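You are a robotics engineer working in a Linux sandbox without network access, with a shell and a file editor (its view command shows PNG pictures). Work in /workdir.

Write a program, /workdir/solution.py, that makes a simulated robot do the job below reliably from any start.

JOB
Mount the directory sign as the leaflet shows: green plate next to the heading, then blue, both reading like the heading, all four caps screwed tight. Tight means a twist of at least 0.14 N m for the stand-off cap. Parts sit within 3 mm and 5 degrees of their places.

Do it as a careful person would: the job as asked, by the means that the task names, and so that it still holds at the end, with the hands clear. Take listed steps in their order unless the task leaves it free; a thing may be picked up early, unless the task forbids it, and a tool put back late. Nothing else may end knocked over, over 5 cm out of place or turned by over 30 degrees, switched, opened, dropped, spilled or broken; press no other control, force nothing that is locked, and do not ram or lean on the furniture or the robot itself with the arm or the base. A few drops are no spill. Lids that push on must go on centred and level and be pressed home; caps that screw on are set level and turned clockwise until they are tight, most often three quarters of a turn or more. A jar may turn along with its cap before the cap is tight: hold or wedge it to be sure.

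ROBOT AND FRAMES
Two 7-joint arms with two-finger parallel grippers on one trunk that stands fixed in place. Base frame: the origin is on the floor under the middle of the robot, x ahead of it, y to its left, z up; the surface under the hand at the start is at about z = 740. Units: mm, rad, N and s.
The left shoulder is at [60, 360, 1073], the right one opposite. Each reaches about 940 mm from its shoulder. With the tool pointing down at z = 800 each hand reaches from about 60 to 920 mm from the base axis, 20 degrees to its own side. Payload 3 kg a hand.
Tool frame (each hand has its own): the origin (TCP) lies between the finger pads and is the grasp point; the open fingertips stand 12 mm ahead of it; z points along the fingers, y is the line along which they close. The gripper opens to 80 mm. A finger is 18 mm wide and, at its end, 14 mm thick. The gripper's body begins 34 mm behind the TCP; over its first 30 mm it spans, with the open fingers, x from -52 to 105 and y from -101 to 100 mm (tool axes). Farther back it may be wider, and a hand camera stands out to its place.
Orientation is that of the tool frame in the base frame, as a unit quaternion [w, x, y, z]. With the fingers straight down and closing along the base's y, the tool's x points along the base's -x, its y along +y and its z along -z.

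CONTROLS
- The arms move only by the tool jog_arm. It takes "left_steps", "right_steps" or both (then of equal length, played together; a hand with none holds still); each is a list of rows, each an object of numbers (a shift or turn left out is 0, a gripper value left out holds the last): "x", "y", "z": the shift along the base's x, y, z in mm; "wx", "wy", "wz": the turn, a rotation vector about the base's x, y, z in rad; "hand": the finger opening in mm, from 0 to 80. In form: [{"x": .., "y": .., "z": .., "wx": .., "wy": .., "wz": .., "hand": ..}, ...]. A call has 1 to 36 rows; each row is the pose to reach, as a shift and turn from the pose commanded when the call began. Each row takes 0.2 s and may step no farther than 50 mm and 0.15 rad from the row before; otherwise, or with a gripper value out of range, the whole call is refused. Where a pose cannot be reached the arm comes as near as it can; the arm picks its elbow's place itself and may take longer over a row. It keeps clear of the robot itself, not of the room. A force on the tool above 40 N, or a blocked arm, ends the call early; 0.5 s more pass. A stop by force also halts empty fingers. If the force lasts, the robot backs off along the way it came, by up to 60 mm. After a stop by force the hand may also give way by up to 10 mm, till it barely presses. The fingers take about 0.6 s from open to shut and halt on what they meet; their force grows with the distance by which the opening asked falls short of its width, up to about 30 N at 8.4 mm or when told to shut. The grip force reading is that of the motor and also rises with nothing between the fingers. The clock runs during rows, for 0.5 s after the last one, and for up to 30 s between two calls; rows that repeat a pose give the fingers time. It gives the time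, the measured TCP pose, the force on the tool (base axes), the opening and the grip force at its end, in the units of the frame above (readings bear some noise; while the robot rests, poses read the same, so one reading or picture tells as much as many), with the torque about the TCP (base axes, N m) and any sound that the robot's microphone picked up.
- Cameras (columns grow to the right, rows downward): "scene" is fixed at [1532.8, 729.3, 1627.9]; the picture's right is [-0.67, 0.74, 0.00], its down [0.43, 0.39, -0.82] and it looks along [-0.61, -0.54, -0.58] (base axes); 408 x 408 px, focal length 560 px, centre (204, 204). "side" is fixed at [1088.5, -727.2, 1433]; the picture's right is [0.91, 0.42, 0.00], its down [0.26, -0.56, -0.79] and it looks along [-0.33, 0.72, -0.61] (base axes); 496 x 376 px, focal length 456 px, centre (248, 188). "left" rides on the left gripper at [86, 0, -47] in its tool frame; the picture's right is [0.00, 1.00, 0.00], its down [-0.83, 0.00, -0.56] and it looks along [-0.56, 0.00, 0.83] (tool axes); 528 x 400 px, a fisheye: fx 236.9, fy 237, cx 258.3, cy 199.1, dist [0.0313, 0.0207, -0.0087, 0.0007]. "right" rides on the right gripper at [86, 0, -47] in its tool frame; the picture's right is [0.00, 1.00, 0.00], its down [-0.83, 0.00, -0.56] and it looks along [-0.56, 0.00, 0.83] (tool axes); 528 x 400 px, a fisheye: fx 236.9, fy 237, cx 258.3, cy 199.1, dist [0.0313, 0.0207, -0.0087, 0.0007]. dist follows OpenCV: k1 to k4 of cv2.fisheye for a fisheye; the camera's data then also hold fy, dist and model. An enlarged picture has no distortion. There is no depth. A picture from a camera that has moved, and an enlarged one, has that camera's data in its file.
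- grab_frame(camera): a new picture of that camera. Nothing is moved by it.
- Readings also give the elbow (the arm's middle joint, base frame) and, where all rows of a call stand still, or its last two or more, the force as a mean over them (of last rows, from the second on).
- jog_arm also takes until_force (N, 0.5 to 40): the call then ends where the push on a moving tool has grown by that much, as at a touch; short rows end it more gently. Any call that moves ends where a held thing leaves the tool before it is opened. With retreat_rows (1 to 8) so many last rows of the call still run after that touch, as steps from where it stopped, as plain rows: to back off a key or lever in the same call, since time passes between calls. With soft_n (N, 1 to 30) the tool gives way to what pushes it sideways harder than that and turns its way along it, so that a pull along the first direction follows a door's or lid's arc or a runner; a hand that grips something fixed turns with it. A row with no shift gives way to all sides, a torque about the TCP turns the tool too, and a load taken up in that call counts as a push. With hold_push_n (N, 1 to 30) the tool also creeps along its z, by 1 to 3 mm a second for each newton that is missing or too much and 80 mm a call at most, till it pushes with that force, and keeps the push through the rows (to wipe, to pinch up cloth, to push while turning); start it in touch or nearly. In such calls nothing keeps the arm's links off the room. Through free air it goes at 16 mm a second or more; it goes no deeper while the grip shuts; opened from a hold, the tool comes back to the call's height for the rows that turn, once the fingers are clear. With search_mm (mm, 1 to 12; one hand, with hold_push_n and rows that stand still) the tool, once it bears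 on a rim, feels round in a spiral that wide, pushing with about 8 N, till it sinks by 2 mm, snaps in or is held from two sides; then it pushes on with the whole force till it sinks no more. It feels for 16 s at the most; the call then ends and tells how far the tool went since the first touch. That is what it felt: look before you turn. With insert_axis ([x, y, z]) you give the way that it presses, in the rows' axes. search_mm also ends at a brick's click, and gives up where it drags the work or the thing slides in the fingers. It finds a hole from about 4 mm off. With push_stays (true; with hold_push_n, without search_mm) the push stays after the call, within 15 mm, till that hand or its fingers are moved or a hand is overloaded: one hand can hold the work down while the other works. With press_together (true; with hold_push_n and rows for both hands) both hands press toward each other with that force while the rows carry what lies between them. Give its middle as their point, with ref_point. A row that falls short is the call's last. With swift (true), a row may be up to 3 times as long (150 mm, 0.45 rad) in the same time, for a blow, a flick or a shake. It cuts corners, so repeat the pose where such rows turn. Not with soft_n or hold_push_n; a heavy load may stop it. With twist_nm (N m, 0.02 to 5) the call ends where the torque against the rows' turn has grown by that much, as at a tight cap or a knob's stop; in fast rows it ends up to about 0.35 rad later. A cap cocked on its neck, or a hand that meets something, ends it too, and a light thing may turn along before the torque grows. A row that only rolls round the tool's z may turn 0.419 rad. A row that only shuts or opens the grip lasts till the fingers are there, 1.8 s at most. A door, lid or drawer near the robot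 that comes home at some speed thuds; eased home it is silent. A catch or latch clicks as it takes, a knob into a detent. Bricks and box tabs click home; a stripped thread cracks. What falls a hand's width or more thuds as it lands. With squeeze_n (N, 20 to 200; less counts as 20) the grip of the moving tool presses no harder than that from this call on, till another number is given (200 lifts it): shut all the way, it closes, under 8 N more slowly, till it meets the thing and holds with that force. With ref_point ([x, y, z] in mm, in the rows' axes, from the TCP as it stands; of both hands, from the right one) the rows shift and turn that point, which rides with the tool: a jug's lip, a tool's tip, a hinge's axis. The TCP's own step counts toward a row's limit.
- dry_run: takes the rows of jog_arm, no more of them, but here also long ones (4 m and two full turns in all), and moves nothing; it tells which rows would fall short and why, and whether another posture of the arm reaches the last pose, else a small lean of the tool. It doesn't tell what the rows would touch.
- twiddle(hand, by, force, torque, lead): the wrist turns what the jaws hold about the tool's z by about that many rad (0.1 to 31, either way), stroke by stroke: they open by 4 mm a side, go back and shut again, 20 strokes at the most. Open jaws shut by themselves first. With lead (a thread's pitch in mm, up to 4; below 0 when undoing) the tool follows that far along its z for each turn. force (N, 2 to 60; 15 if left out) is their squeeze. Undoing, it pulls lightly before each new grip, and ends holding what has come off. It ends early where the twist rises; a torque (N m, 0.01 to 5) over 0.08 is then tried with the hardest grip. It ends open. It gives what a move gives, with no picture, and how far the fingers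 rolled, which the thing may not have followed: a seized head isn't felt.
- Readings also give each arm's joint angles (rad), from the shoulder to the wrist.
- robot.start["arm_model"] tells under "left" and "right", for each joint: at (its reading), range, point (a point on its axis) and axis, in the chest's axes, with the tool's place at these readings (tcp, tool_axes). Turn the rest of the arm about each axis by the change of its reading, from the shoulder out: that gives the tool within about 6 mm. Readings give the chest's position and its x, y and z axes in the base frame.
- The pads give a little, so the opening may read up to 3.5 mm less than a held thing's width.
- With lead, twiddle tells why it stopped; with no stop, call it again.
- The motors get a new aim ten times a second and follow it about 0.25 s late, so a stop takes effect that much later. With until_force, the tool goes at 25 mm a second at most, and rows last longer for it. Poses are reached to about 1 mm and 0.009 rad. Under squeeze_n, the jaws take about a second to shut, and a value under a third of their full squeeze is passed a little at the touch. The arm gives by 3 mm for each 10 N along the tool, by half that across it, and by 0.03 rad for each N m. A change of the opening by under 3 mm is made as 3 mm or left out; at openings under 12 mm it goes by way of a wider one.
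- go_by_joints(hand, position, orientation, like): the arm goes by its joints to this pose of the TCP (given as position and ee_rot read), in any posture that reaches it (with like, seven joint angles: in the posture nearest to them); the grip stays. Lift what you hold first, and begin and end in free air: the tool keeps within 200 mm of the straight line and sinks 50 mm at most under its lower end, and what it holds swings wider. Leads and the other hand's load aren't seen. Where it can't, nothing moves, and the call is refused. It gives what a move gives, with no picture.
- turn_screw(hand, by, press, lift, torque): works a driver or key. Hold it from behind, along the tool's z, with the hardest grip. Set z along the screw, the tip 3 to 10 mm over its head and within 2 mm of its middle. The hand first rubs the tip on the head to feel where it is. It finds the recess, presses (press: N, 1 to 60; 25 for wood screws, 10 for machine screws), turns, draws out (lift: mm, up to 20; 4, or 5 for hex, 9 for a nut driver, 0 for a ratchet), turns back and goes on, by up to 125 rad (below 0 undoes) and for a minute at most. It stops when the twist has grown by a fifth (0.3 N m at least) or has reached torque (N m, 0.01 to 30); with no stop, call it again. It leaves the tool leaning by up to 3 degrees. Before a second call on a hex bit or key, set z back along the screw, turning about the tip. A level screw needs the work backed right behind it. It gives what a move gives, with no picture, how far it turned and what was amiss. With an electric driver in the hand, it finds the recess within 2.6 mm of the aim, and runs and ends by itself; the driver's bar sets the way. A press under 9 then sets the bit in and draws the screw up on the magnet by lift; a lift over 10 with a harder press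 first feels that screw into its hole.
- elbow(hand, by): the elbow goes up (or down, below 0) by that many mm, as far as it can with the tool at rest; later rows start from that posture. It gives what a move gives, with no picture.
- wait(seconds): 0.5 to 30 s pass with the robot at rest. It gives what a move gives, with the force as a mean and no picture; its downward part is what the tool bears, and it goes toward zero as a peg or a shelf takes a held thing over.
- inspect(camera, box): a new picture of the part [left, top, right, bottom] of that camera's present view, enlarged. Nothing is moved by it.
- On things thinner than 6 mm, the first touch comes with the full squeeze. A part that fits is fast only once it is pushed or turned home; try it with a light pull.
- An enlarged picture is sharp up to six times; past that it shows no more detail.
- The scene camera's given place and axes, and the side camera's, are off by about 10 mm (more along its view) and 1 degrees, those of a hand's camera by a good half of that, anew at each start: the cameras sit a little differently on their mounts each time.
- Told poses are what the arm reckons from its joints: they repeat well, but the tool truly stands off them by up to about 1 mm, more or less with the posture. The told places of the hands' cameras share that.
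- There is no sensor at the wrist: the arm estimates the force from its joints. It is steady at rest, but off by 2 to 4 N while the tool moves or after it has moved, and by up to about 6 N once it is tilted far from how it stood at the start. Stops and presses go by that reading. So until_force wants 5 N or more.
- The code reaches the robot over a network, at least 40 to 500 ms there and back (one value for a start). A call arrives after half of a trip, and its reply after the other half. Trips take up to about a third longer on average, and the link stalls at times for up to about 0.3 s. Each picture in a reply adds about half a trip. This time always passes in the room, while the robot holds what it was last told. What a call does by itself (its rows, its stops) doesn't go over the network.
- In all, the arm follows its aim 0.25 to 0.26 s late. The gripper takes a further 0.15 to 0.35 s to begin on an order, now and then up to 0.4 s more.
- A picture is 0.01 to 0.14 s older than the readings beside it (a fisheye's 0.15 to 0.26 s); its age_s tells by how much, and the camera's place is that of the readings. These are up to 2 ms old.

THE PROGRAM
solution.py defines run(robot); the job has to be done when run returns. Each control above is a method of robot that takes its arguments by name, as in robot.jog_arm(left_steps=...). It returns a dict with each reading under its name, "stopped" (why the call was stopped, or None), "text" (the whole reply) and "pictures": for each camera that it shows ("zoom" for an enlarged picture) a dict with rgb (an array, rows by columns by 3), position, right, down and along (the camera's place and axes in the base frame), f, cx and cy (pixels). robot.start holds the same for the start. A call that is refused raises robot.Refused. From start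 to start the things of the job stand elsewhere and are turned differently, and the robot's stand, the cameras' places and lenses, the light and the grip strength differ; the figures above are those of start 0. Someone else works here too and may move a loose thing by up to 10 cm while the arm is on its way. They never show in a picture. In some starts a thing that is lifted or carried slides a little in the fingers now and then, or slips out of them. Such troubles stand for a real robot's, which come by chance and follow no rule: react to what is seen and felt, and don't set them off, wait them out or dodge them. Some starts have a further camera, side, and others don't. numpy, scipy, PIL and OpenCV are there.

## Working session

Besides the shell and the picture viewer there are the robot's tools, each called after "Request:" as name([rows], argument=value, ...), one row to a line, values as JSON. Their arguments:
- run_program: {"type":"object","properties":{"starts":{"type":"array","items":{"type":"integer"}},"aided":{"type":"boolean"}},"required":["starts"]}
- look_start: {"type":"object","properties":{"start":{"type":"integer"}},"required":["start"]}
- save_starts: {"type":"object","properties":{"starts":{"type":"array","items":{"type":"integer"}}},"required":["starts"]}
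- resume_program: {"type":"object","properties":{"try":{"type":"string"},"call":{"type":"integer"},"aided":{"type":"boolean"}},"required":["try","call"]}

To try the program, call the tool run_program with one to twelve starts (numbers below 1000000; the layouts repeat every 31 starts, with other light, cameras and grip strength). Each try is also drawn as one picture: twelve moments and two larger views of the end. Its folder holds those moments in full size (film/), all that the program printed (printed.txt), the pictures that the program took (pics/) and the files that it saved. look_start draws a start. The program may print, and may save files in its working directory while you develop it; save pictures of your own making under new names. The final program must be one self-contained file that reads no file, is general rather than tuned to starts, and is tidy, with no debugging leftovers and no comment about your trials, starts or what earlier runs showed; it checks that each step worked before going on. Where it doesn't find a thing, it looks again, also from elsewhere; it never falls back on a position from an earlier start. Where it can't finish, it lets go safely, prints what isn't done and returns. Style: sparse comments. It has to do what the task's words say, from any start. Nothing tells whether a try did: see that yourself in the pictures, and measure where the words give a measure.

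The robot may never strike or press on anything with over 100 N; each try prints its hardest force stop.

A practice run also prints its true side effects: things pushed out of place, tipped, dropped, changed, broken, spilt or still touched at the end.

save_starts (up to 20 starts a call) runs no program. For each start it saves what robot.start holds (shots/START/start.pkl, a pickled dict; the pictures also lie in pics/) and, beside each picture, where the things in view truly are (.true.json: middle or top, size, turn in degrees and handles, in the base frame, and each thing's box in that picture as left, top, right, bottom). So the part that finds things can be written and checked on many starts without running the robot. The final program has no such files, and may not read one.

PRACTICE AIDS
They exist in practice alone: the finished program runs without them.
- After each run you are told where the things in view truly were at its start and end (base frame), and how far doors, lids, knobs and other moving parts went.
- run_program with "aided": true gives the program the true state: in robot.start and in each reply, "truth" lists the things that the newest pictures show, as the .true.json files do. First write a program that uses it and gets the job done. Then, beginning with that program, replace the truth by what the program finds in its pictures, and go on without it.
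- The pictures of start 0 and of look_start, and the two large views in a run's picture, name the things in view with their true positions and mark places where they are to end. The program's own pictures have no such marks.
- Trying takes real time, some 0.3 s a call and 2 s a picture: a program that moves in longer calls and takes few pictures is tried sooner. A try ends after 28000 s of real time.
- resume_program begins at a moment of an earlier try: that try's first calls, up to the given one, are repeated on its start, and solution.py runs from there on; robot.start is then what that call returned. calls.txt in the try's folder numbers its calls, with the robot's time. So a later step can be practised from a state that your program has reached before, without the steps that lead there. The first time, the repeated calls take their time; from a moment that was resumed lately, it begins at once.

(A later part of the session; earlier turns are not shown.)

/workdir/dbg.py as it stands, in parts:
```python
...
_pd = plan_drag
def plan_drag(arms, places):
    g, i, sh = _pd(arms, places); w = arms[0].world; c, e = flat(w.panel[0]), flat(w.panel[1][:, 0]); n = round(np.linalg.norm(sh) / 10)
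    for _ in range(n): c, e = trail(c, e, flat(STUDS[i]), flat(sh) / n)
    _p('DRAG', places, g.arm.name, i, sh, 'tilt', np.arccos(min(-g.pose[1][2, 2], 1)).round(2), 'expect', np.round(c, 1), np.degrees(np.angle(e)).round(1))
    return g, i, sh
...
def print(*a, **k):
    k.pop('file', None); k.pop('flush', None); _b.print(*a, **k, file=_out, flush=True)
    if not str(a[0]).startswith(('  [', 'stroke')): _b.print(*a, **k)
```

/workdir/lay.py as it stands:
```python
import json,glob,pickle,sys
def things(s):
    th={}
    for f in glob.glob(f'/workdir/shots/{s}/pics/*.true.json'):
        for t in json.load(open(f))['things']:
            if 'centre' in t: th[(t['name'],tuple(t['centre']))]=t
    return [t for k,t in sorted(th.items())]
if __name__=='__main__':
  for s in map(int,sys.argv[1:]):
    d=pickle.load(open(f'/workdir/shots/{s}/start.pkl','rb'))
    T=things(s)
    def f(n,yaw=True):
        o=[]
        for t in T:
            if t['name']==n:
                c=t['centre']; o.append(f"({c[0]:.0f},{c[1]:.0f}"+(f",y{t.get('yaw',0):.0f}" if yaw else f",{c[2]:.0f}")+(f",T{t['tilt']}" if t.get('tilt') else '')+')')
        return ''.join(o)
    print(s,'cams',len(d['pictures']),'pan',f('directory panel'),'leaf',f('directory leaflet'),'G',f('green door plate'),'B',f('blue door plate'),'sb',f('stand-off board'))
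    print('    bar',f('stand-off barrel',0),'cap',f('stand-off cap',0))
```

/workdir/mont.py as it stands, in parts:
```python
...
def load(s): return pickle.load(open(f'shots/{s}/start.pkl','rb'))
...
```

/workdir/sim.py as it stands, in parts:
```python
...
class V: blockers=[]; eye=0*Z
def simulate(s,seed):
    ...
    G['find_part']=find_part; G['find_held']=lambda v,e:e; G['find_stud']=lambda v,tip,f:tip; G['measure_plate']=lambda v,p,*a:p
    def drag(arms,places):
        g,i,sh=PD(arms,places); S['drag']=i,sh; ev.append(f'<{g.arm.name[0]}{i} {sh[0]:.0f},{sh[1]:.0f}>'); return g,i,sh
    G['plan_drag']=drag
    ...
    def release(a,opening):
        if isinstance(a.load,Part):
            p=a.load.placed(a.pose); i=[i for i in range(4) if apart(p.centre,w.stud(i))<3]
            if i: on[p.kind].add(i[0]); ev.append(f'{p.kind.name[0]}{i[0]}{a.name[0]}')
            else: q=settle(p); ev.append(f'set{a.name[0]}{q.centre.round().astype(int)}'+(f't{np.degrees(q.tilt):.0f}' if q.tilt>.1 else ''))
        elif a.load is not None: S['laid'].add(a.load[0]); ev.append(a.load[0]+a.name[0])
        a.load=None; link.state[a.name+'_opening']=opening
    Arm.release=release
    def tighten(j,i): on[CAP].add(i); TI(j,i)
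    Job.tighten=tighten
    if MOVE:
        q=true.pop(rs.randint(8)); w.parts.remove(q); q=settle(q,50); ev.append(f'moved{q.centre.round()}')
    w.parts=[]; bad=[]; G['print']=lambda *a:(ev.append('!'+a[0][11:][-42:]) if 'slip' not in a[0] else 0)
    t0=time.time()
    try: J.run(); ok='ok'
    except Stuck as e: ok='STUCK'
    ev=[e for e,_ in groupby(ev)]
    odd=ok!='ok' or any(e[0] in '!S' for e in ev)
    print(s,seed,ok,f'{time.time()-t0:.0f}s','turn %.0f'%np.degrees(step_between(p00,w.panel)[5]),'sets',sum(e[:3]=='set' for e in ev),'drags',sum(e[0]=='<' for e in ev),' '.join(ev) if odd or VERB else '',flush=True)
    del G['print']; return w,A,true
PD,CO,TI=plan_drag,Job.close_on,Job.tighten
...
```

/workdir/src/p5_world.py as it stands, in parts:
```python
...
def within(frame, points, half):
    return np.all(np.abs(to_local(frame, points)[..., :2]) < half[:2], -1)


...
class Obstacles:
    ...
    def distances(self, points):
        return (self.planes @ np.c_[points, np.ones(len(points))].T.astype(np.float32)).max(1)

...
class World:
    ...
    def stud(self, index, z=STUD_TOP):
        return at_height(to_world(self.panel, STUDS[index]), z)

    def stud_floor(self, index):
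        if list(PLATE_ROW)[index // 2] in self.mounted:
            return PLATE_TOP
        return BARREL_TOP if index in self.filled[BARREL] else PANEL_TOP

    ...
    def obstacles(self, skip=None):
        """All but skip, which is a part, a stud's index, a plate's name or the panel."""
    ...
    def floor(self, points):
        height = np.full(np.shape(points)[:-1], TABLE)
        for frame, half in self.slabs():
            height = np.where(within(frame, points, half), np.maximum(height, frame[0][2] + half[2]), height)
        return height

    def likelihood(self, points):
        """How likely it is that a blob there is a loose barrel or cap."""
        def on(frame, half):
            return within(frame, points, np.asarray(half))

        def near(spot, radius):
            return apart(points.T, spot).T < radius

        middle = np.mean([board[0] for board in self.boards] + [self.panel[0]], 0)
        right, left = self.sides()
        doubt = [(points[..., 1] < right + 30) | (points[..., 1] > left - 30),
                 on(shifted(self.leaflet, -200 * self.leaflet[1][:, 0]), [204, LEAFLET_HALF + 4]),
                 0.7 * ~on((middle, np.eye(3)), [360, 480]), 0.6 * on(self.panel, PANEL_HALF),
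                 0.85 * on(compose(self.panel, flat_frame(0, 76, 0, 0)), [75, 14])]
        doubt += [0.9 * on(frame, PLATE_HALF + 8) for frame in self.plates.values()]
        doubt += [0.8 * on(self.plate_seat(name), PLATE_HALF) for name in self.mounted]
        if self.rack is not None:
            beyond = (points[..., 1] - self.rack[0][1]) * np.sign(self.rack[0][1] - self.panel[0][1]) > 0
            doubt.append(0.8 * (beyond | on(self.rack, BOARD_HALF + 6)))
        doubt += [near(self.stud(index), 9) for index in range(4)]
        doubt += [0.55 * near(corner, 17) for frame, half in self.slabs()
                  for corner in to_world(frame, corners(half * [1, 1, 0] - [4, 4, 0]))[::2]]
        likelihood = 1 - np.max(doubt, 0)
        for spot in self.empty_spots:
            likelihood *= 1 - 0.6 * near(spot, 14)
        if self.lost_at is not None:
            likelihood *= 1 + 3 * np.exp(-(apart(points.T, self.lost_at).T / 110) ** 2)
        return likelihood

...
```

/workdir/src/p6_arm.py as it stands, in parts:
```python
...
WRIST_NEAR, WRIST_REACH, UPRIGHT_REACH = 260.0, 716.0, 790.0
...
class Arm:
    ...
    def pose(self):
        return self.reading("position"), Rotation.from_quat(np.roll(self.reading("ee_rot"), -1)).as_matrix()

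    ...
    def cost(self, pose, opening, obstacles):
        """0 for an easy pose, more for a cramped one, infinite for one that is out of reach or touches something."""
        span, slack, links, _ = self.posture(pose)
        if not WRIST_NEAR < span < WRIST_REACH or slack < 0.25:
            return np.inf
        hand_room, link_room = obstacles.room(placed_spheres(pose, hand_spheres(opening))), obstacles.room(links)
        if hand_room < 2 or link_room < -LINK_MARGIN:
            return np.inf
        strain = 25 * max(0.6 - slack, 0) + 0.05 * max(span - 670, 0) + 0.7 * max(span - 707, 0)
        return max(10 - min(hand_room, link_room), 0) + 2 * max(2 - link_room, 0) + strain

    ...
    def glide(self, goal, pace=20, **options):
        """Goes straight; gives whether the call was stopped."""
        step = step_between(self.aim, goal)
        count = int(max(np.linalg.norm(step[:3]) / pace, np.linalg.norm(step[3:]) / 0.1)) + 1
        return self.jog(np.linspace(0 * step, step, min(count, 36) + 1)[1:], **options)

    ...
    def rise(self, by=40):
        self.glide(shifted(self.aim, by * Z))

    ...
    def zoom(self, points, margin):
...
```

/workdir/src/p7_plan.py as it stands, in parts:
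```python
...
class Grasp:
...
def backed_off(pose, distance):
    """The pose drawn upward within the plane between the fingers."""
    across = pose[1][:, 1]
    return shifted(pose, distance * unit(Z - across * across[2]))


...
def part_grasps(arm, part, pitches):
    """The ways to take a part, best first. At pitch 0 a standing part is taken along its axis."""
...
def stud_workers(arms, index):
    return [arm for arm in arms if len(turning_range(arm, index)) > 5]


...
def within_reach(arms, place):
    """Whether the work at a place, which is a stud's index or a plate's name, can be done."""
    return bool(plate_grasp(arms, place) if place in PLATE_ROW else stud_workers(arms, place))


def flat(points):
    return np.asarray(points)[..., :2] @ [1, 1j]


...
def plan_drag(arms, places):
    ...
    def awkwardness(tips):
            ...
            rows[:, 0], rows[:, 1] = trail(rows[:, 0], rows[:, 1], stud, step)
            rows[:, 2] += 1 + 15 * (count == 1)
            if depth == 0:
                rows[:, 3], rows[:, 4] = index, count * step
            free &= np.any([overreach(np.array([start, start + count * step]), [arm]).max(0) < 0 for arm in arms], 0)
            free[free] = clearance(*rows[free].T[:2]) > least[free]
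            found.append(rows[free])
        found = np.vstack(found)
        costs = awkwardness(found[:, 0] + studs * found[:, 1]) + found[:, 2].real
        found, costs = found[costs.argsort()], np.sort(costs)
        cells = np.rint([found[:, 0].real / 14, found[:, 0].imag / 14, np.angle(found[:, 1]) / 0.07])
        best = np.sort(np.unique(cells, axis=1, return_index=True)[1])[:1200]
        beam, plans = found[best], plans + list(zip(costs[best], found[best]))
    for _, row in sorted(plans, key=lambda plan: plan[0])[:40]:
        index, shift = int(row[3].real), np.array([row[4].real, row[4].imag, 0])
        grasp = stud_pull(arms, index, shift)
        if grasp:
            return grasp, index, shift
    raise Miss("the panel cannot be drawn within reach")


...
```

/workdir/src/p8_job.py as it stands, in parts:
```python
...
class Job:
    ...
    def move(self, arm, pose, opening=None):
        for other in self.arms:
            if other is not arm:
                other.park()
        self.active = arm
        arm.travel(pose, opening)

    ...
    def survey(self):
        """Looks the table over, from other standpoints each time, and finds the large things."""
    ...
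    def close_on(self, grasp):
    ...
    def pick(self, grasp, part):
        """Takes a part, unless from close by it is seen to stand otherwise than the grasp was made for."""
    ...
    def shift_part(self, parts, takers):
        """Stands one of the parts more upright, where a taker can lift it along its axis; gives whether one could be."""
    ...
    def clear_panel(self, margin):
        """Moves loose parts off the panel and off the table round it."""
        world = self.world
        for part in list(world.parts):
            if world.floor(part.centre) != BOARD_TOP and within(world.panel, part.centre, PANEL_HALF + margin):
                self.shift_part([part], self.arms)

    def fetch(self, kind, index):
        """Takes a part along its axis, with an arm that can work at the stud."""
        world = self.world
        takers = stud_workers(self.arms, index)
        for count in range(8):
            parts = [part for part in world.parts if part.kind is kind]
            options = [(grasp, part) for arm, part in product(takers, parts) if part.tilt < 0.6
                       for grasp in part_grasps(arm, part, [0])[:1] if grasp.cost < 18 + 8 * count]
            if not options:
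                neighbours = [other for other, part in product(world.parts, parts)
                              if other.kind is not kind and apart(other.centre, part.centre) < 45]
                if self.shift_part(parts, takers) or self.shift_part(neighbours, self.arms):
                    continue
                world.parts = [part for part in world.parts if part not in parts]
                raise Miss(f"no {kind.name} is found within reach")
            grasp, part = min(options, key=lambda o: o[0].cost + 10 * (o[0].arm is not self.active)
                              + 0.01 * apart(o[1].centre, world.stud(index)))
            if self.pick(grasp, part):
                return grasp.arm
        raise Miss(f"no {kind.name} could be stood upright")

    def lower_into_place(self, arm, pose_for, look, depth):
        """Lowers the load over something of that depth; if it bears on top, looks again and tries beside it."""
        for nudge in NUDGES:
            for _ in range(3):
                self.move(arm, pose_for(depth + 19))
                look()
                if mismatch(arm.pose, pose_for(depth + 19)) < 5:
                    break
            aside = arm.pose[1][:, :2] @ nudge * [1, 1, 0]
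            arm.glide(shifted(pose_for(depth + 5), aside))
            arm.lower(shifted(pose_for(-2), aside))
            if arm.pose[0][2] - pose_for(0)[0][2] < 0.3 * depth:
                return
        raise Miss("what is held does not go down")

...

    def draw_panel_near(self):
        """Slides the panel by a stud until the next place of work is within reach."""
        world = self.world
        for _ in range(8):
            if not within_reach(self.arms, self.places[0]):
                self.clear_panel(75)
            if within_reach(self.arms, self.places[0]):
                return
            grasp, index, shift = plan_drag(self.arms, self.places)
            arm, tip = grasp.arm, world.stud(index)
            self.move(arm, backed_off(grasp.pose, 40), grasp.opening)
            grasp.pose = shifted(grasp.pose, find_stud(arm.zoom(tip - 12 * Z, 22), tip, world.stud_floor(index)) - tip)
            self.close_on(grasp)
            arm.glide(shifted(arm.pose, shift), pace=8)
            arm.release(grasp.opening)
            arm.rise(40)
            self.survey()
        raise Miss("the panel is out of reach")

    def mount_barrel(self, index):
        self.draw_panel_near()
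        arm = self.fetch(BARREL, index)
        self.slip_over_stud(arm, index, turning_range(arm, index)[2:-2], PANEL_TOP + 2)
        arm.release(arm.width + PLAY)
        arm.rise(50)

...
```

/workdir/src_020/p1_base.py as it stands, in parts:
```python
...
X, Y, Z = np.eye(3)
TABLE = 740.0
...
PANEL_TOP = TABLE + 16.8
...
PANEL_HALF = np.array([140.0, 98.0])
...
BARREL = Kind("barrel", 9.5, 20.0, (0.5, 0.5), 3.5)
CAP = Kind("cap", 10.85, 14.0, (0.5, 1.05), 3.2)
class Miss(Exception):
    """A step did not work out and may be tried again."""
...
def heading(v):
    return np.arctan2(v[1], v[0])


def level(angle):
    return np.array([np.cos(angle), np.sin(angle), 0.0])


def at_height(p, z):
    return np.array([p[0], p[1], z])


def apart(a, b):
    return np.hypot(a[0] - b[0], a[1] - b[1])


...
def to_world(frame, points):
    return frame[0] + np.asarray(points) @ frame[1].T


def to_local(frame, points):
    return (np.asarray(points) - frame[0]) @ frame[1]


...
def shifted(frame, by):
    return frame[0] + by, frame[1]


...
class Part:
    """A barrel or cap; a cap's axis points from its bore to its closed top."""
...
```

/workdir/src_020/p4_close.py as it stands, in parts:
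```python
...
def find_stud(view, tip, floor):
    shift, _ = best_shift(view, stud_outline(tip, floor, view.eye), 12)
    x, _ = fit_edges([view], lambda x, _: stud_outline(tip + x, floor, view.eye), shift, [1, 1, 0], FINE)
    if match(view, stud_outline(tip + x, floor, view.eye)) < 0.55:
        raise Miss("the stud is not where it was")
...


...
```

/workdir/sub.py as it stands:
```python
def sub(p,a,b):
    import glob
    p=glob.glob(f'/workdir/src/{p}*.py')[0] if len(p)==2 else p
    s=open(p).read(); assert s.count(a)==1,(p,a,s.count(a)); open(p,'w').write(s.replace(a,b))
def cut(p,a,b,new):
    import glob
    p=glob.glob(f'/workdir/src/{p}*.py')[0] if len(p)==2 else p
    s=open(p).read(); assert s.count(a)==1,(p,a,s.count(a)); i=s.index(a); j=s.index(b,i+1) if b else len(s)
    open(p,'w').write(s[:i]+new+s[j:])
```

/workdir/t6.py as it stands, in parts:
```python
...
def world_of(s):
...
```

View /workdir/runs/021_start17/film.png

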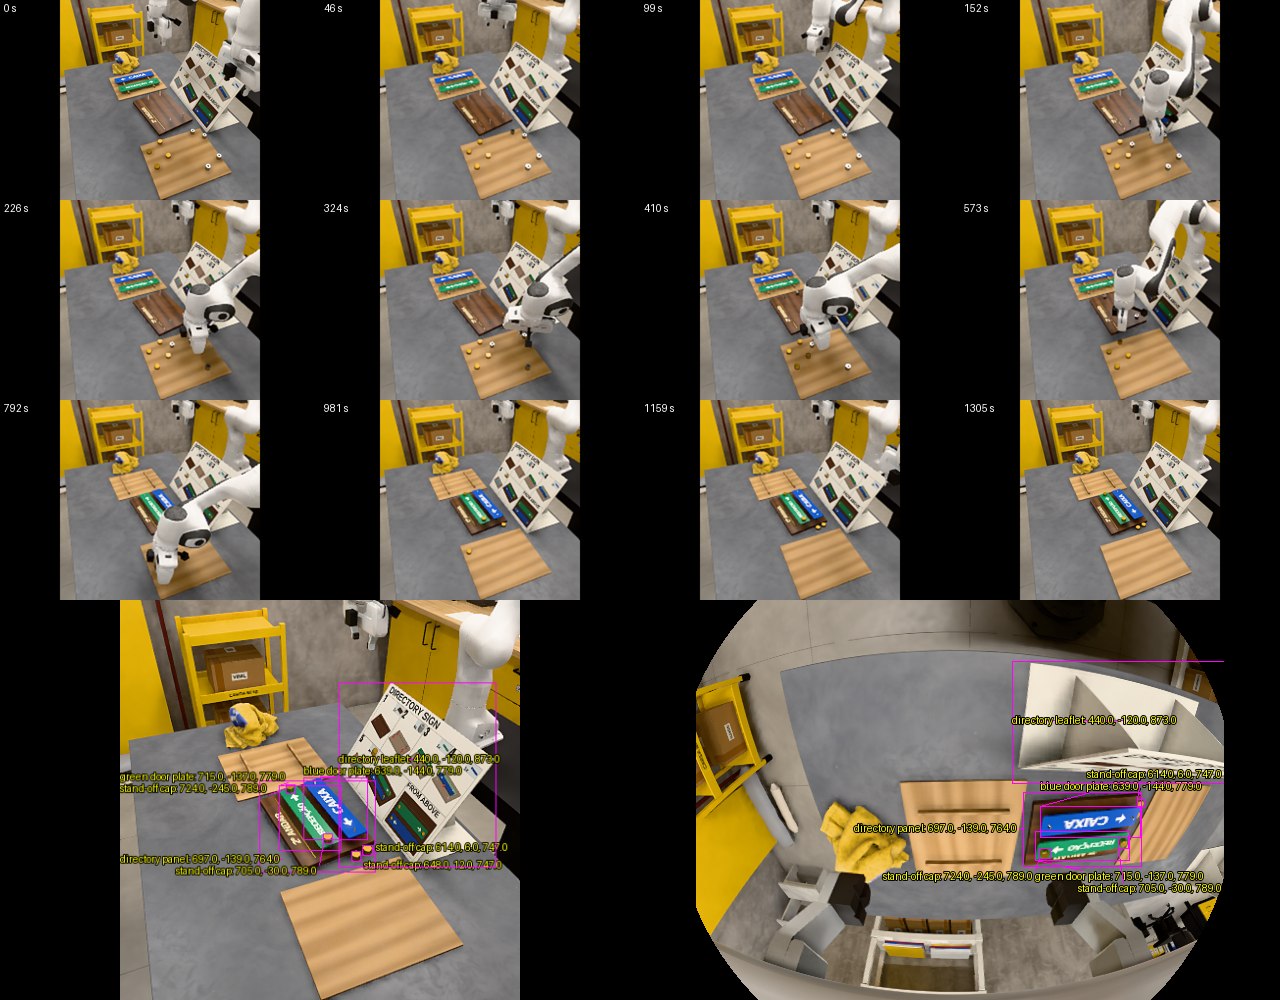

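```bash
cd /workdir && python3 - <<'E' 2>&1 | cut -c1-420
from dev import *
R=pickle.load(open('runs/021_start15/log.pkl','rb'))['raw']
for n in range(55,62):
    c,k,r=R[n]; h='left' if 'left_steps' in k else 'right'
    print(n,c,h,len(k.get(h+'_steps',[])),{a:round(b,2) for a,b in k[h+'_steps'][-1].items()} if h+'_steps' in k else '',r.get(h+'_position'),r.get(h+'_joint angles'),r.get('stopped'),r['text'][:200] if c=='jog_arm' and n==58 else '')
E
sed -n 6,24p runs/021_start15/trace.txt | cut -c1-250
```

```text
55 inspect right 0  None None None 
56 jog_arm left 8 {'x': 19.13, 'y': 198.09, 'z': 0.08, 'wx': 0.0, 'wy': 0.0, 'wz': -0.12} [505.6, 350.2, 930.0] [0.663, -0.086, -0.649, 2.562, -0.082, 0.649, -0.449] None 
57 inspect right 0  None None None 
58 jog_arm left 9 {'x': -85.9, 'y': 99.95, 'z': 160.0, 'wx': 0.0, 'wy': -0.0, 'wz': 0.53} [419.8, 450.1, 1090.7] [0.387, -0.67, -0.553, 2.555, -0.363, 1.206, 0.07] None t: 119.2
left_position: [419.8, 450.1, 1090.7]
left_ee_rot: [-0.002, 0.001, 1.0, 0.003]
left_ft_force: [-0.6, 1.0, -0.8]
left_mean force: [-1.33, 1.04, -0.66]
left_torque: [-0.09, -0.08, -0.14]
left_o
59 elbow right 0  [420.0, -450.4, 1089.6] [-0.433, -0.576, 0.168, 2.573, 0.103, 1.138, -0.339] None 
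60 jog_arm right 26 {'x': -161.41, 'y': 747.57, 'z': -0.33, 'wx': -0.0, 'wy': 0.0, 'wz': -0.09} [263.0, 275.3, 1089.5] [-1.026, -0.665, 1.977, 1.496, 0.618, 1.389, 1.0] None 
61 jog_arm right 1 {'x': 0.0, 'y': 0.0, 'z': 0.0, 'wx': 0.0, 'wy': 0.0, 'wz': 0.0, 'hand': 80.0} [263.1, 275.2, 1089.5] [-1.025, -0.665, 1.976, 1.497, 0.618, 1.388, 0.998] None 
  [35 t65] #5 find_boards [0, 1, 2, 3, 4, 5] [array([649., 236.]), array([ 649., -376.])] (2.7s)
  [35 t65] #6 find_plate [0, 1, 2, 3, 4, 5] [ 648.74 -327.97  758.62] yaw -0.43 tilt 1.1 err [-1.26 -0.97 -1.38] tilt 0 yaw 180.0 (2.5s)
  [35 t65] #7 turn_to_read [0, 1, 2, 3, 4, 5] [ 648.74 -327.97  758.62] yaw 179.57 tilt 1.1  (0.0s)
  [35 t65] #8 find_plate [0, 1, 2, 3, 4, 5] [ 648.45 -425.31  757.04] yaw -0.23 tilt 0.8 err [-1.55 -2.31 -2.96] tilt 0 yaw 180.0 (2.4s)
  [35 t65] #9 turn_to_read [0, 1, 2, 3, 4, 5] [ 648.45 -425.31  757.04] yaw 179.77 tilt 0.8  (0.0s)
  [35 t65] #10 find_blobs [0, 1, 2, 3, 4, 5] [(854, 134), (575, 164), (806, 203), (653, 311), (692, 101), (689, 209), (473, 272), (524, 137), (785, 341), (779, 122), (491, -268), (491, 134), (437, 152), (506, 350), (275, 476), (512, 317), (458, 149),
  [37 t81] #11 find_part [18] cap [693.65 102.51 750.4 ] tilt 20.8 m 0.88 err [-1.35  0.51  0.4 ] tilt 21 yaw 141.0 (0.4s)
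  [38 t81] #12 find_part [19] cap [688.45 208.26 753.  ] tilt 0.0 m 0.78 err [-1.55  0.26  0.  ] tilt 0 yaw 0.0 (0.4s)
  [39 t81] #13 find_part [20] barrel [573.93 165.02 756.  ] tilt 0.0 m 0.84 err [-1.07  0.02  0.  ] tilt 0 yaw -10.0 (0.4s)
  [41 t85] #14 find_part [21] cap [807.72 200.62 750.22] tilt 19.5 m 0.86 err [-1.28  0.62  0.22] tilt 20 yaw -28.0 (0.4s)
  [42 t85] #15 find_part [22] cap [854.83 134.14 747.  ] tilt 0.0 m 0.93 err [-1.17  1.14  0.  ] tilt 0 yaw 15.0 (0.4s)
  [44 t88] #16 find_part [23] barrel [654.77 313.62 758.57] tilt 19.3 m 0.94 err [0.77 1.62 2.57] tilt 0 yaw 122.0 (0.4s)
  [46 t91] #17 find_part [24] barrel [475.63 271.68 749.5 ] tilt 90.0 m 0.67 err [-1.37  0.68  0.5 ] tilt 90 yaw -92.0 (0.4s)
  [48 t94] #18 find_part [25] None (0.4s)
  [50 t97] #19 find_part [26] barrel [516.79 128.77 756.  ] tilt 0.0 m 0.83 err [-1.21  0.77  0.  ] tilt 0 yaw -35.0 (0.4s)
  [52 t101] #20 find_part [27] None (0.4s)
  [54 t104] #21 find_part [28] None (0.4s)
  [56 t113] #22 find_part [29] None (0.4s)
  [58 t116] #23 find_part [30] None (0.4s)
```

```bash
cd /workdir && cat t27.py; python3 t27.py 021_start15 23 24 25 | cut -c1-200; grep -n "47[0-9]\.[0-9]* 27[0-9]" runs/021_start15/trace.txt | cut -c1-160
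```

```text
from dev import *
import sys
L=Log(sys.argv[1]); ids=[int(a) for a in sys.argv[2:]]
ims=[]
for i in ids:
    v=L.view(i); ims.append(L.V[i]['pic']['rgb']); print(i,v.eye,v.tool[0],v.size)
sheet(ims,min(len(ims),3),w=520,labels=ids)
23 [577.15 268.79 983.01] [652.9 311.4 929.4] [528 528]
24 [392.63 239.08 983.51] [472.9 272.  929.9] [528 528]
25 [388.87 261.79 883.51] [475.7 271.5 830.1] [528 528]
18:  [46 t91] #17 find_part [24] barrel [475.63 271.68 749.5 ] tilt 90.0 m 0.67 err [-1.37  0.68  0.5 ] tilt 90 yaw -92.0 (0.4s)
```

View /workdir/v/a.png

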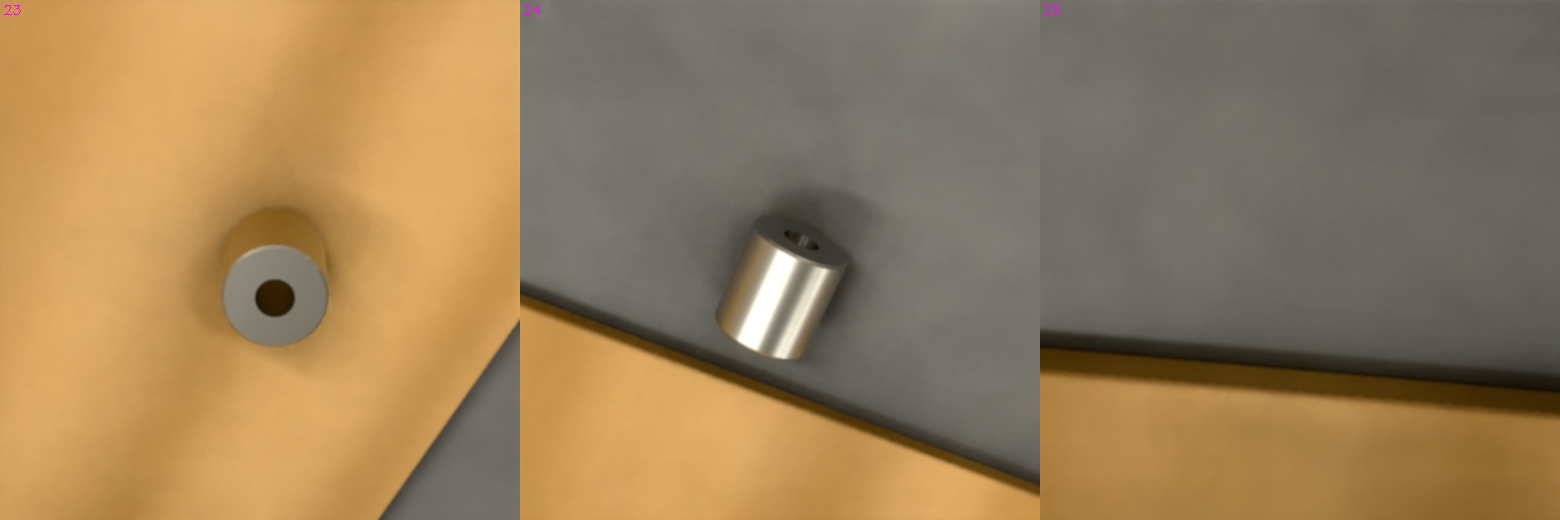

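```bash
cd /workdir && cat > e9.py <<'E'
from sub import *
sub('p6','''        if not WRIST_NEAR < span < WRIST_REACH or slack < 0.25:
''','''        before_trunk = pose[0][0] - 0.35 * max(-self.side * pose[0][1], 0)
        if not WRIST_NEAR < span < WRIST_REACH or slack < 0.25 or before_trunk < 300:
''')
sub('p5','''doubt = [(points[..., 1] < right + 30) | (points[..., 1] > left - 30),''','''doubt = [(points[..., 0] < 310) | (points[..., 1] < right + 30) | (points[..., 1] > left - 30),''')
sub('p7','''def plan_drag(arms, places):
    """The first of a few pulls that bring the first of the places within reach, and if possible those after it."""
''','''def plan_drag(arms, places, crowded):
    """The first of a few pulls that bring the places within reach, the first above all, and free the crowded parts."""
''')
sub('p7','''        costs = awkwardness(found[:, 0] + studs * found[:, 1]) + found[:, 2].real
''','''        costs = awkwardness(found[:, 0] + studs * found[:, 1]) + found[:, 2].real
        for part in crowded:
            costs += 3 * np.maximum(40 - np.abs(found[:, 0] + rim * found[:, 1] - flat(part.centre)).min(0), 0)
''')
sub('p7','''raise Miss("the panel cannot be drawn within reach")''','''raise Miss("the panel cannot be drawn")''')
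cut('p8','    def fetch(self, kind, index):','    def lower_into_place(','''    def pull_panel(self, crowded=()):
        world = self.world
        grasp, index, shift = plan_drag(self.arms, self.places, crowded)
        arm, tip = grasp.arm, world.stud(index)
        self.move(arm, backed_off(grasp.pose, 40), grasp.opening)
        grasp.pose = shifted(grasp.pose, find_stud(arm.zoom(tip - 12 * Z, 22), tip, world.stud_floor(index)) - tip)
        self.close_on(grasp)
        arm.glide(shifted(arm.pose, shift), pace=8)
        arm.release(grasp.opening)
        arm.rise(40)
        self.survey()

    def draw_panel_near(self):
        """Slides the panel by a stud until the next place of work is within reach."""
        for _ in range(8):
            if not within_reach(self.arms, self.places[0]):
                self.clear_panel(75)
            if within_reach(self.arms, self.places[0]):
                return
            self.pull_panel()
        raise Miss("the panel is out of reach")

    def make_room(self, parts):
        """Moves away what hems the parts in, be it another part or the panel; gives whether there was any."""
        world = self.world
        neighbours = [other for other in world.parts
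                      if other not in parts and any(apart(other.centre, part.centre) < 45 for part in parts)]
        if self.shift_part(neighbours, self.arms):
            return True
        crowded = [part for part in parts
                   if world.floor(part.centre) < PANEL_TOP and within(world.panel, part.centre, PANEL_HALF + 30)]
        if crowded:
            self.pull_panel(crowded)
        return bool(crowded)

    def fetch(self, kind, index):
        """Takes a part along its axis, with an arm that can work at the stud."""
        world = self.world
        for count in range(8):
            self.draw_panel_near()
            takers, parts = stud_workers(self.arms, index), [part for part in world.parts if part.kind is kind]
            options = [(grasp.cost + 10 * (arm is not self.active) + 0.01 * apart(part.centre, world.stud(index)), grasp, part)
                       for arm, part in product(takers, parts) if part.tilt < 0.6
                       for grasp in part_grasps(arm, part, [0])[:1] if grasp.cost < 18 + 8 * count]
            if options:
                _, grasp, part = min(options, key=lambda option: option[0])
                if self.pick(grasp, part):
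                    return grasp.arm
            elif not self.shift_part(parts, takers) and not self.make_room(parts):
                world.parts = [part for part in world.parts if part not in parts]
                raise Miss(f"no {kind.name} is found within reach")
        raise Miss(f"no {kind.name} could be stood upright")

''')
cut('p8','''    def draw_panel_near(self):
        """Slides the panel by a stud until the next place of work is within reach."""
        world = self.world
''','    def mount_barrel(','')
sub('p8','''        self.draw_panel_near()
        arm = self.fetch(BARREL, index)''','''        arm = self.fetch(BARREL, index)''')
sub('dbg.py','''def plan_drag(arms, places):
    g, i, sh = _pd(arms, places)''','''def plan_drag(arms, places, crowded):
    g, i, sh = _pd(arms, places, crowded)''')
sub('sim.py','''    def drag(arms,places):
        g,i,sh=PD(arms,places)''','''    def drag(arms,places,crowded):
        g,i,sh=PD(arms,places,crowded)''')
sub('sim.py','''    w.parts=[]; bad=[]''','''    if os.environ.get('HEM'):
        for kind in BARREL,CAP:
            q=[p for p in true if p.kind is kind][0]; true.remove(q)
            for _ in range(300):
                near=to_local(w.panel,q.centre); i=int(np.argmax(np.abs(near[:2])-PANEL_HALF)); loc=np.r_[rs.uniform(-1,1,2)*PANEL_HALF,0]
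                ax=Z.copy() if rs.rand()<.5 else level(rs.rand()*6.28); al=abs(ax@w.panel[1][:,i])
                loc[i]=np.sign(near[i])*(PANEL_HALF[i]+kind.height/2*al+kind.radius*np.sqrt(1-al*al)+rs.rand()); p=Part(kind,to_world(w.panel,loc),ax); p.centre[2]=TABLE+p.half_height
                if w.obstacles('panel').distances(at_height(p.centre,744)[None]).min()>13: break
            true.append(p); w.parts.append(p); ev.append(f'hem{p.centre.round()}t{np.degrees(p.tilt):.0f}')
    w.parts=[]; bad=[]''')
E
python3 e9.py && ./mk d && grep -n "def draw_panel_near" src/p8_job.py; (HEM=1 timeout 560 python3 sim.py $(seq 0 14) > o1.txt 2>&1 &) ; HEM=1 timeout 560 python3 sim.py $(seq 15 30) > o2.txt 2>&1; sleep 5; cat o1.txt o2.txt | cut -c1-330
```

```text
2026 solution.py
244:    def draw_panel_near(self):
0 0 ok 15s turn 6 sets 5 drags 1 
1 0 ok 12s turn 0 sets 3 drags 0 
2 0 ok 13s turn -3 sets 3 drags 1 
3 0 ok 14s turn 0 sets 3 drags 0 
4 0 ok 15s turn 4 sets 5 drags 1 
5 0 ok 22s turn 2 sets 5 drags 1 
6 0 ok 15s turn 24 sets 2 drags 2 
7 0 ok 11s turn 0 sets 3 drags 0 
8 0 ok 11s turn 0 sets 3 drags 0 
9 0 STUCK 45s turn 15 sets 5 drags 30 hem[720.  73. 750.]t90 hem[858.  28. 747.]t0 b1l b3l setl[692 190 756]t90 <r1 -57,-57> setl[692  54 750] b0r <r1 -5,-19> <r0 3,10> <r0 0,-10> <r0 0,10> <r0 0,-10> setl[647 100 750] b2r greenr bluer setl[647 100 747] setl[677  70 747] <r1 58,16> <r1 -3,-10> <r1 9,-5> <l1 -10,-0> <l1 -3,10> <l
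10 0 ok 22s turn 14 sets 5 drags 1 
11 0 ok 16s turn 0 sets 4 drags 0 
12 0 ok 19s turn 11 sets 4 drags 1 
13 0 ok 32s turn 13 sets 9 drags 2 
14 0 ok 13s turn 0 sets 3 drags 0 
15 0 ok 183s turn 0 sets 6 drags 60 hem[682.  53. 750.]t0 hem[711.  53. 751.]t90 b0r setl[575 140 756] b2r b1l <r1 3,-10> <r0 10,3> <r0 -10,-0> <r2 9,5> <r2 -10,-3> <r0 10,3> <r2 -10,-3> <r0 10,3> ! barrel: no barrel could be stood upright. <r2 -9,-5> <r0 10,3> <r2 -10,-3> <r0 10,0> <r0 -10,-0> <r2 10,3> <r2 -10,-3> <r2 10,3> ! 
16 0 ok 13s turn 0 sets 3 drags 0 
17 0 ok 27s turn -3 sets 6 drags 1 
18 0 ok 15s turn 0 sets 5 drags 0 
19 0 ok 16s turn 0 sets 4 drags 0 
20 0 ok 20s turn 0 sets 6 drags 0 
21 0 ok 10s turn 0 sets 3 drags 0 
22 0 ok 24s turn -1 sets 8 drags 2 
23 0 ok 22s turn 4 sets 6 drags 1 
24 0 ok 33s turn -21 sets 8 drags 3 
25 0 ok 25s turn 49 sets 5 drags 5 
26 0 ok 21s turn 19 sets 5 drags 1 
27 0 ok 24s turn 16 sets 8 drags 1 
28 0 ok 17s turn 0 sets 7 drags 0 
29 0 ok 13s turn 0 sets 3 drags 0 
30 0 ok 12s turn 0 sets 3 drags 0 
```

```bash
cd /workdir && grep "^9 0" o1.txt | cut -c1-1500; python3 - <<'E'
from t6 import *
w,A=world_of(9); print(w.panel[0],np.degrees(heading(w.panel[1][:,0])),w.leaflet[0],[b[0] for b in w.boards],[p.centre for p in w.parts])
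E
```

```text
9 0 STUCK 45s turn 15 sets 5 drags 30 hem[720.  73. 750.]t90 hem[858.  28. 747.]t0 b1l b3l setl[692 190 756]t90 <r1 -57,-57> setl[692  54 750] b0r <r1 -5,-19> <r0 3,10> <r0 0,-10> <r0 0,10> <r0 0,-10> setl[647 100 750] b2r greenr bluer setl[647 100 747] setl[677  70 747] <r1 58,16> <r1 -3,-10> <r1 9,-5> <l1 -10,-0> <l1 -3,10> <l1 5,-9> <l1 -5,9> <l1 3,-10> <l1 10,0> !g on a cap: no cap could be stood upright. <l1 -10,-0> <l1 10,0> <r1 -9,5> <r1 10,-3> <l1 -10,-0> <l1 10,0> <l1 -10,-0> <l1 10,0> !g on a cap: no cap could be stood upright. <l1 -10,-0> <l1 10,0> <l1 -10,-0> <l1 0,10> <l1 3,-10> <l1 -5,9> <l1 3,-10> !ng on a cap: no cap is found within reach.
[739.  -46.  756.8] 163.0 [527.99 -12.68 741.  ] [array([ 714., -326.,  746.]), array([700., 285., 746.])] [array([590., 245., 756.]), array([616., 167., 756.]), array([653., 345., 756.]), array([846., 149., 753.]), array([716., 375., 753.]), array([722., 241., 753.]), array([785., 184., 753.]), array([832., 278., 753.])]
```

```bash
cd /workdir && cat > e9.py <<'E'
from sub import *
cut('p8','    def make_room(self, parts):','    def lower_into_place(','''    def make_room(self, parts):
        """Moves away what hems the parts in, be it another part or the panel."""
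        world = self.world
        neighbours = [other for other in world.parts
                      if other not in parts and any(apart(other.centre, part.centre) < 45 for part in parts)]
        crowded = [part for part in parts
                   if world.floor(part.centre) < PANEL_TOP and within(world.panel, part.centre, PANEL_HALF + 30)]
        if not self.shift_part(neighbours, self.arms) and crowded:
            self.pull_panel(crowded)

    def fetch(self, kind, index):
        """Takes a part along its axis, with an arm that can work at the stud."""
        world = self.world
        takers = stud_workers(self.arms, index)
        for count in range(8):
            parts = [part for part in world.parts if part.kind is kind]
            options = [(grasp, part) for arm, part in product(takers, parts) if part.tilt < 0.6
                       for grasp in part_grasps(arm, part, [0])[:1] if grasp.cost < 18 + 8 * count]
            if options:
                grasp, part = min(options, key=lambda o: o[0].cost + 10 * (o[0].arm is not self.active)
                                  + 0.01 * apart(o[1].centre, world.stud(index)))
                if self.pick(grasp, part):
                    return grasp.arm
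            elif not self.shift_part(parts, takers):
                self.make_room(parts)
                world.parts = [part for part in world.parts if part not in parts]
                raise Miss(f"no {kind.name} is found that can be taken")
        raise Miss(f"no {kind.name} could be stood upright")

''')
sub('p8','''        arm = self.fetch(BARREL, index)''','''        self.draw_panel_near()
        arm = self.fetch(BARREL, index)''')
E
python3 e9.py && ./mk d && (HEM=1 SEEDS=1 timeout 570 python3 sim.py $(seq 0 14) > o1.txt 2>&1 &) ; HEM=1 SEEDS=1 timeout 560 python3 sim.py $(seq 15 30) > o2.txt 2>&1; sleep 10; cat o1.txt o2.txt | sed 's/ hem.*t[0-9]* b[0-3][lr] .*\(!.\{60\}\).*/ ... \1/' | cut -c1-200
```

```text
2025 solution.py
0 1 ok 16s turn 5 sets 6 drags 1 ... !rel: no barrel is found that can be taken. setr[580  28 767]
1 1 ok 7s turn 0 sets 3 drags 0 
2 1 ok 16s turn 0 sets 6 drags 0 
3 1 ok 12s turn 0 sets 4 drags 0 
4 1 ok 13s turn 0 sets 5 drags 0 
5 1 ok 20s turn 2 sets 7 drags 1 
6 1 ok 12s turn 22 sets 2 drags 2 
7 1 ok 5s turn 0 sets 2 drags 0 
8 1 ok 7s turn 0 sets 3 drags 0 
9 1 ok 45s turn -14 sets 5 drags 15 
10 1 ok 21s turn 15 sets 5 drags 1 
11 1 ok 14s turn 0 sets 4 drags 0 
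12 1 ok 15s turn 10 sets 3 drags 1 
13 1 STUCK 25s turn 16 sets 6 drags 2 hem[670.  33. 750.]t90 hem[861.  45. 751.]t90 setl[710 -12 767] b0r b1l setl[694 108 756]t90 <l1 -43,-25> setl[680 -86 767] b2r <r1 -30,-0> setl[694 138 756] b3l 
14 1 ok 16s turn -1 sets 5 drags 1 ... ! a cap: no cap is found that can be taken. setr[ 710 -140  7
15 1 ok 11s turn 0 sets 5 drags 0 
16 1 ok 8s turn 0 sets 2 drags 0 
17 1 ok 27s turn -4 sets 7 drags 1 
18 1 ok 10s turn -3 sets 3 drags 1 ... !rel: no barrel is found that can be taken. setr[ 740 -140  7
19 1 ok 12s turn 0 sets 4 drags 0 
20 1 ok 16s turn 0 sets 5 drags 0 
21 1 ok 9s turn 0 sets 3 drags 0 
22 1 ok 15s turn -17 sets 6 drags 1 
23 1 ok 16s turn -9 sets 5 drags 1 
24 1 STUCK 32s turn -25 sets 6 drags 3 hem[645. -14. 750.]t90 hem[872.  79. 751.]t90 b0l setl[625 140 756] b2r setl[655 140 756]t90 <r2 -120,-0> <r3 -16,-58> setl[670  65 750] b1r setl[625 140 756] b3
25 1 ok 25s turn 54 sets 5 drags 5 
26 1 ok 25s turn 19 sets 6 drags 2 
27 1 ok 25s turn 15 sets 8 drags 1 
28 1 ok 15s turn 0 sets 5 drags 0 
29 1 ok 12s turn 0 sets 3 drags 0 
30 1 ok 13s turn 0 sets 5 drags 0 
```

```bash
cd /workdir && ./mk d
```

```text
2025 solution.py
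```

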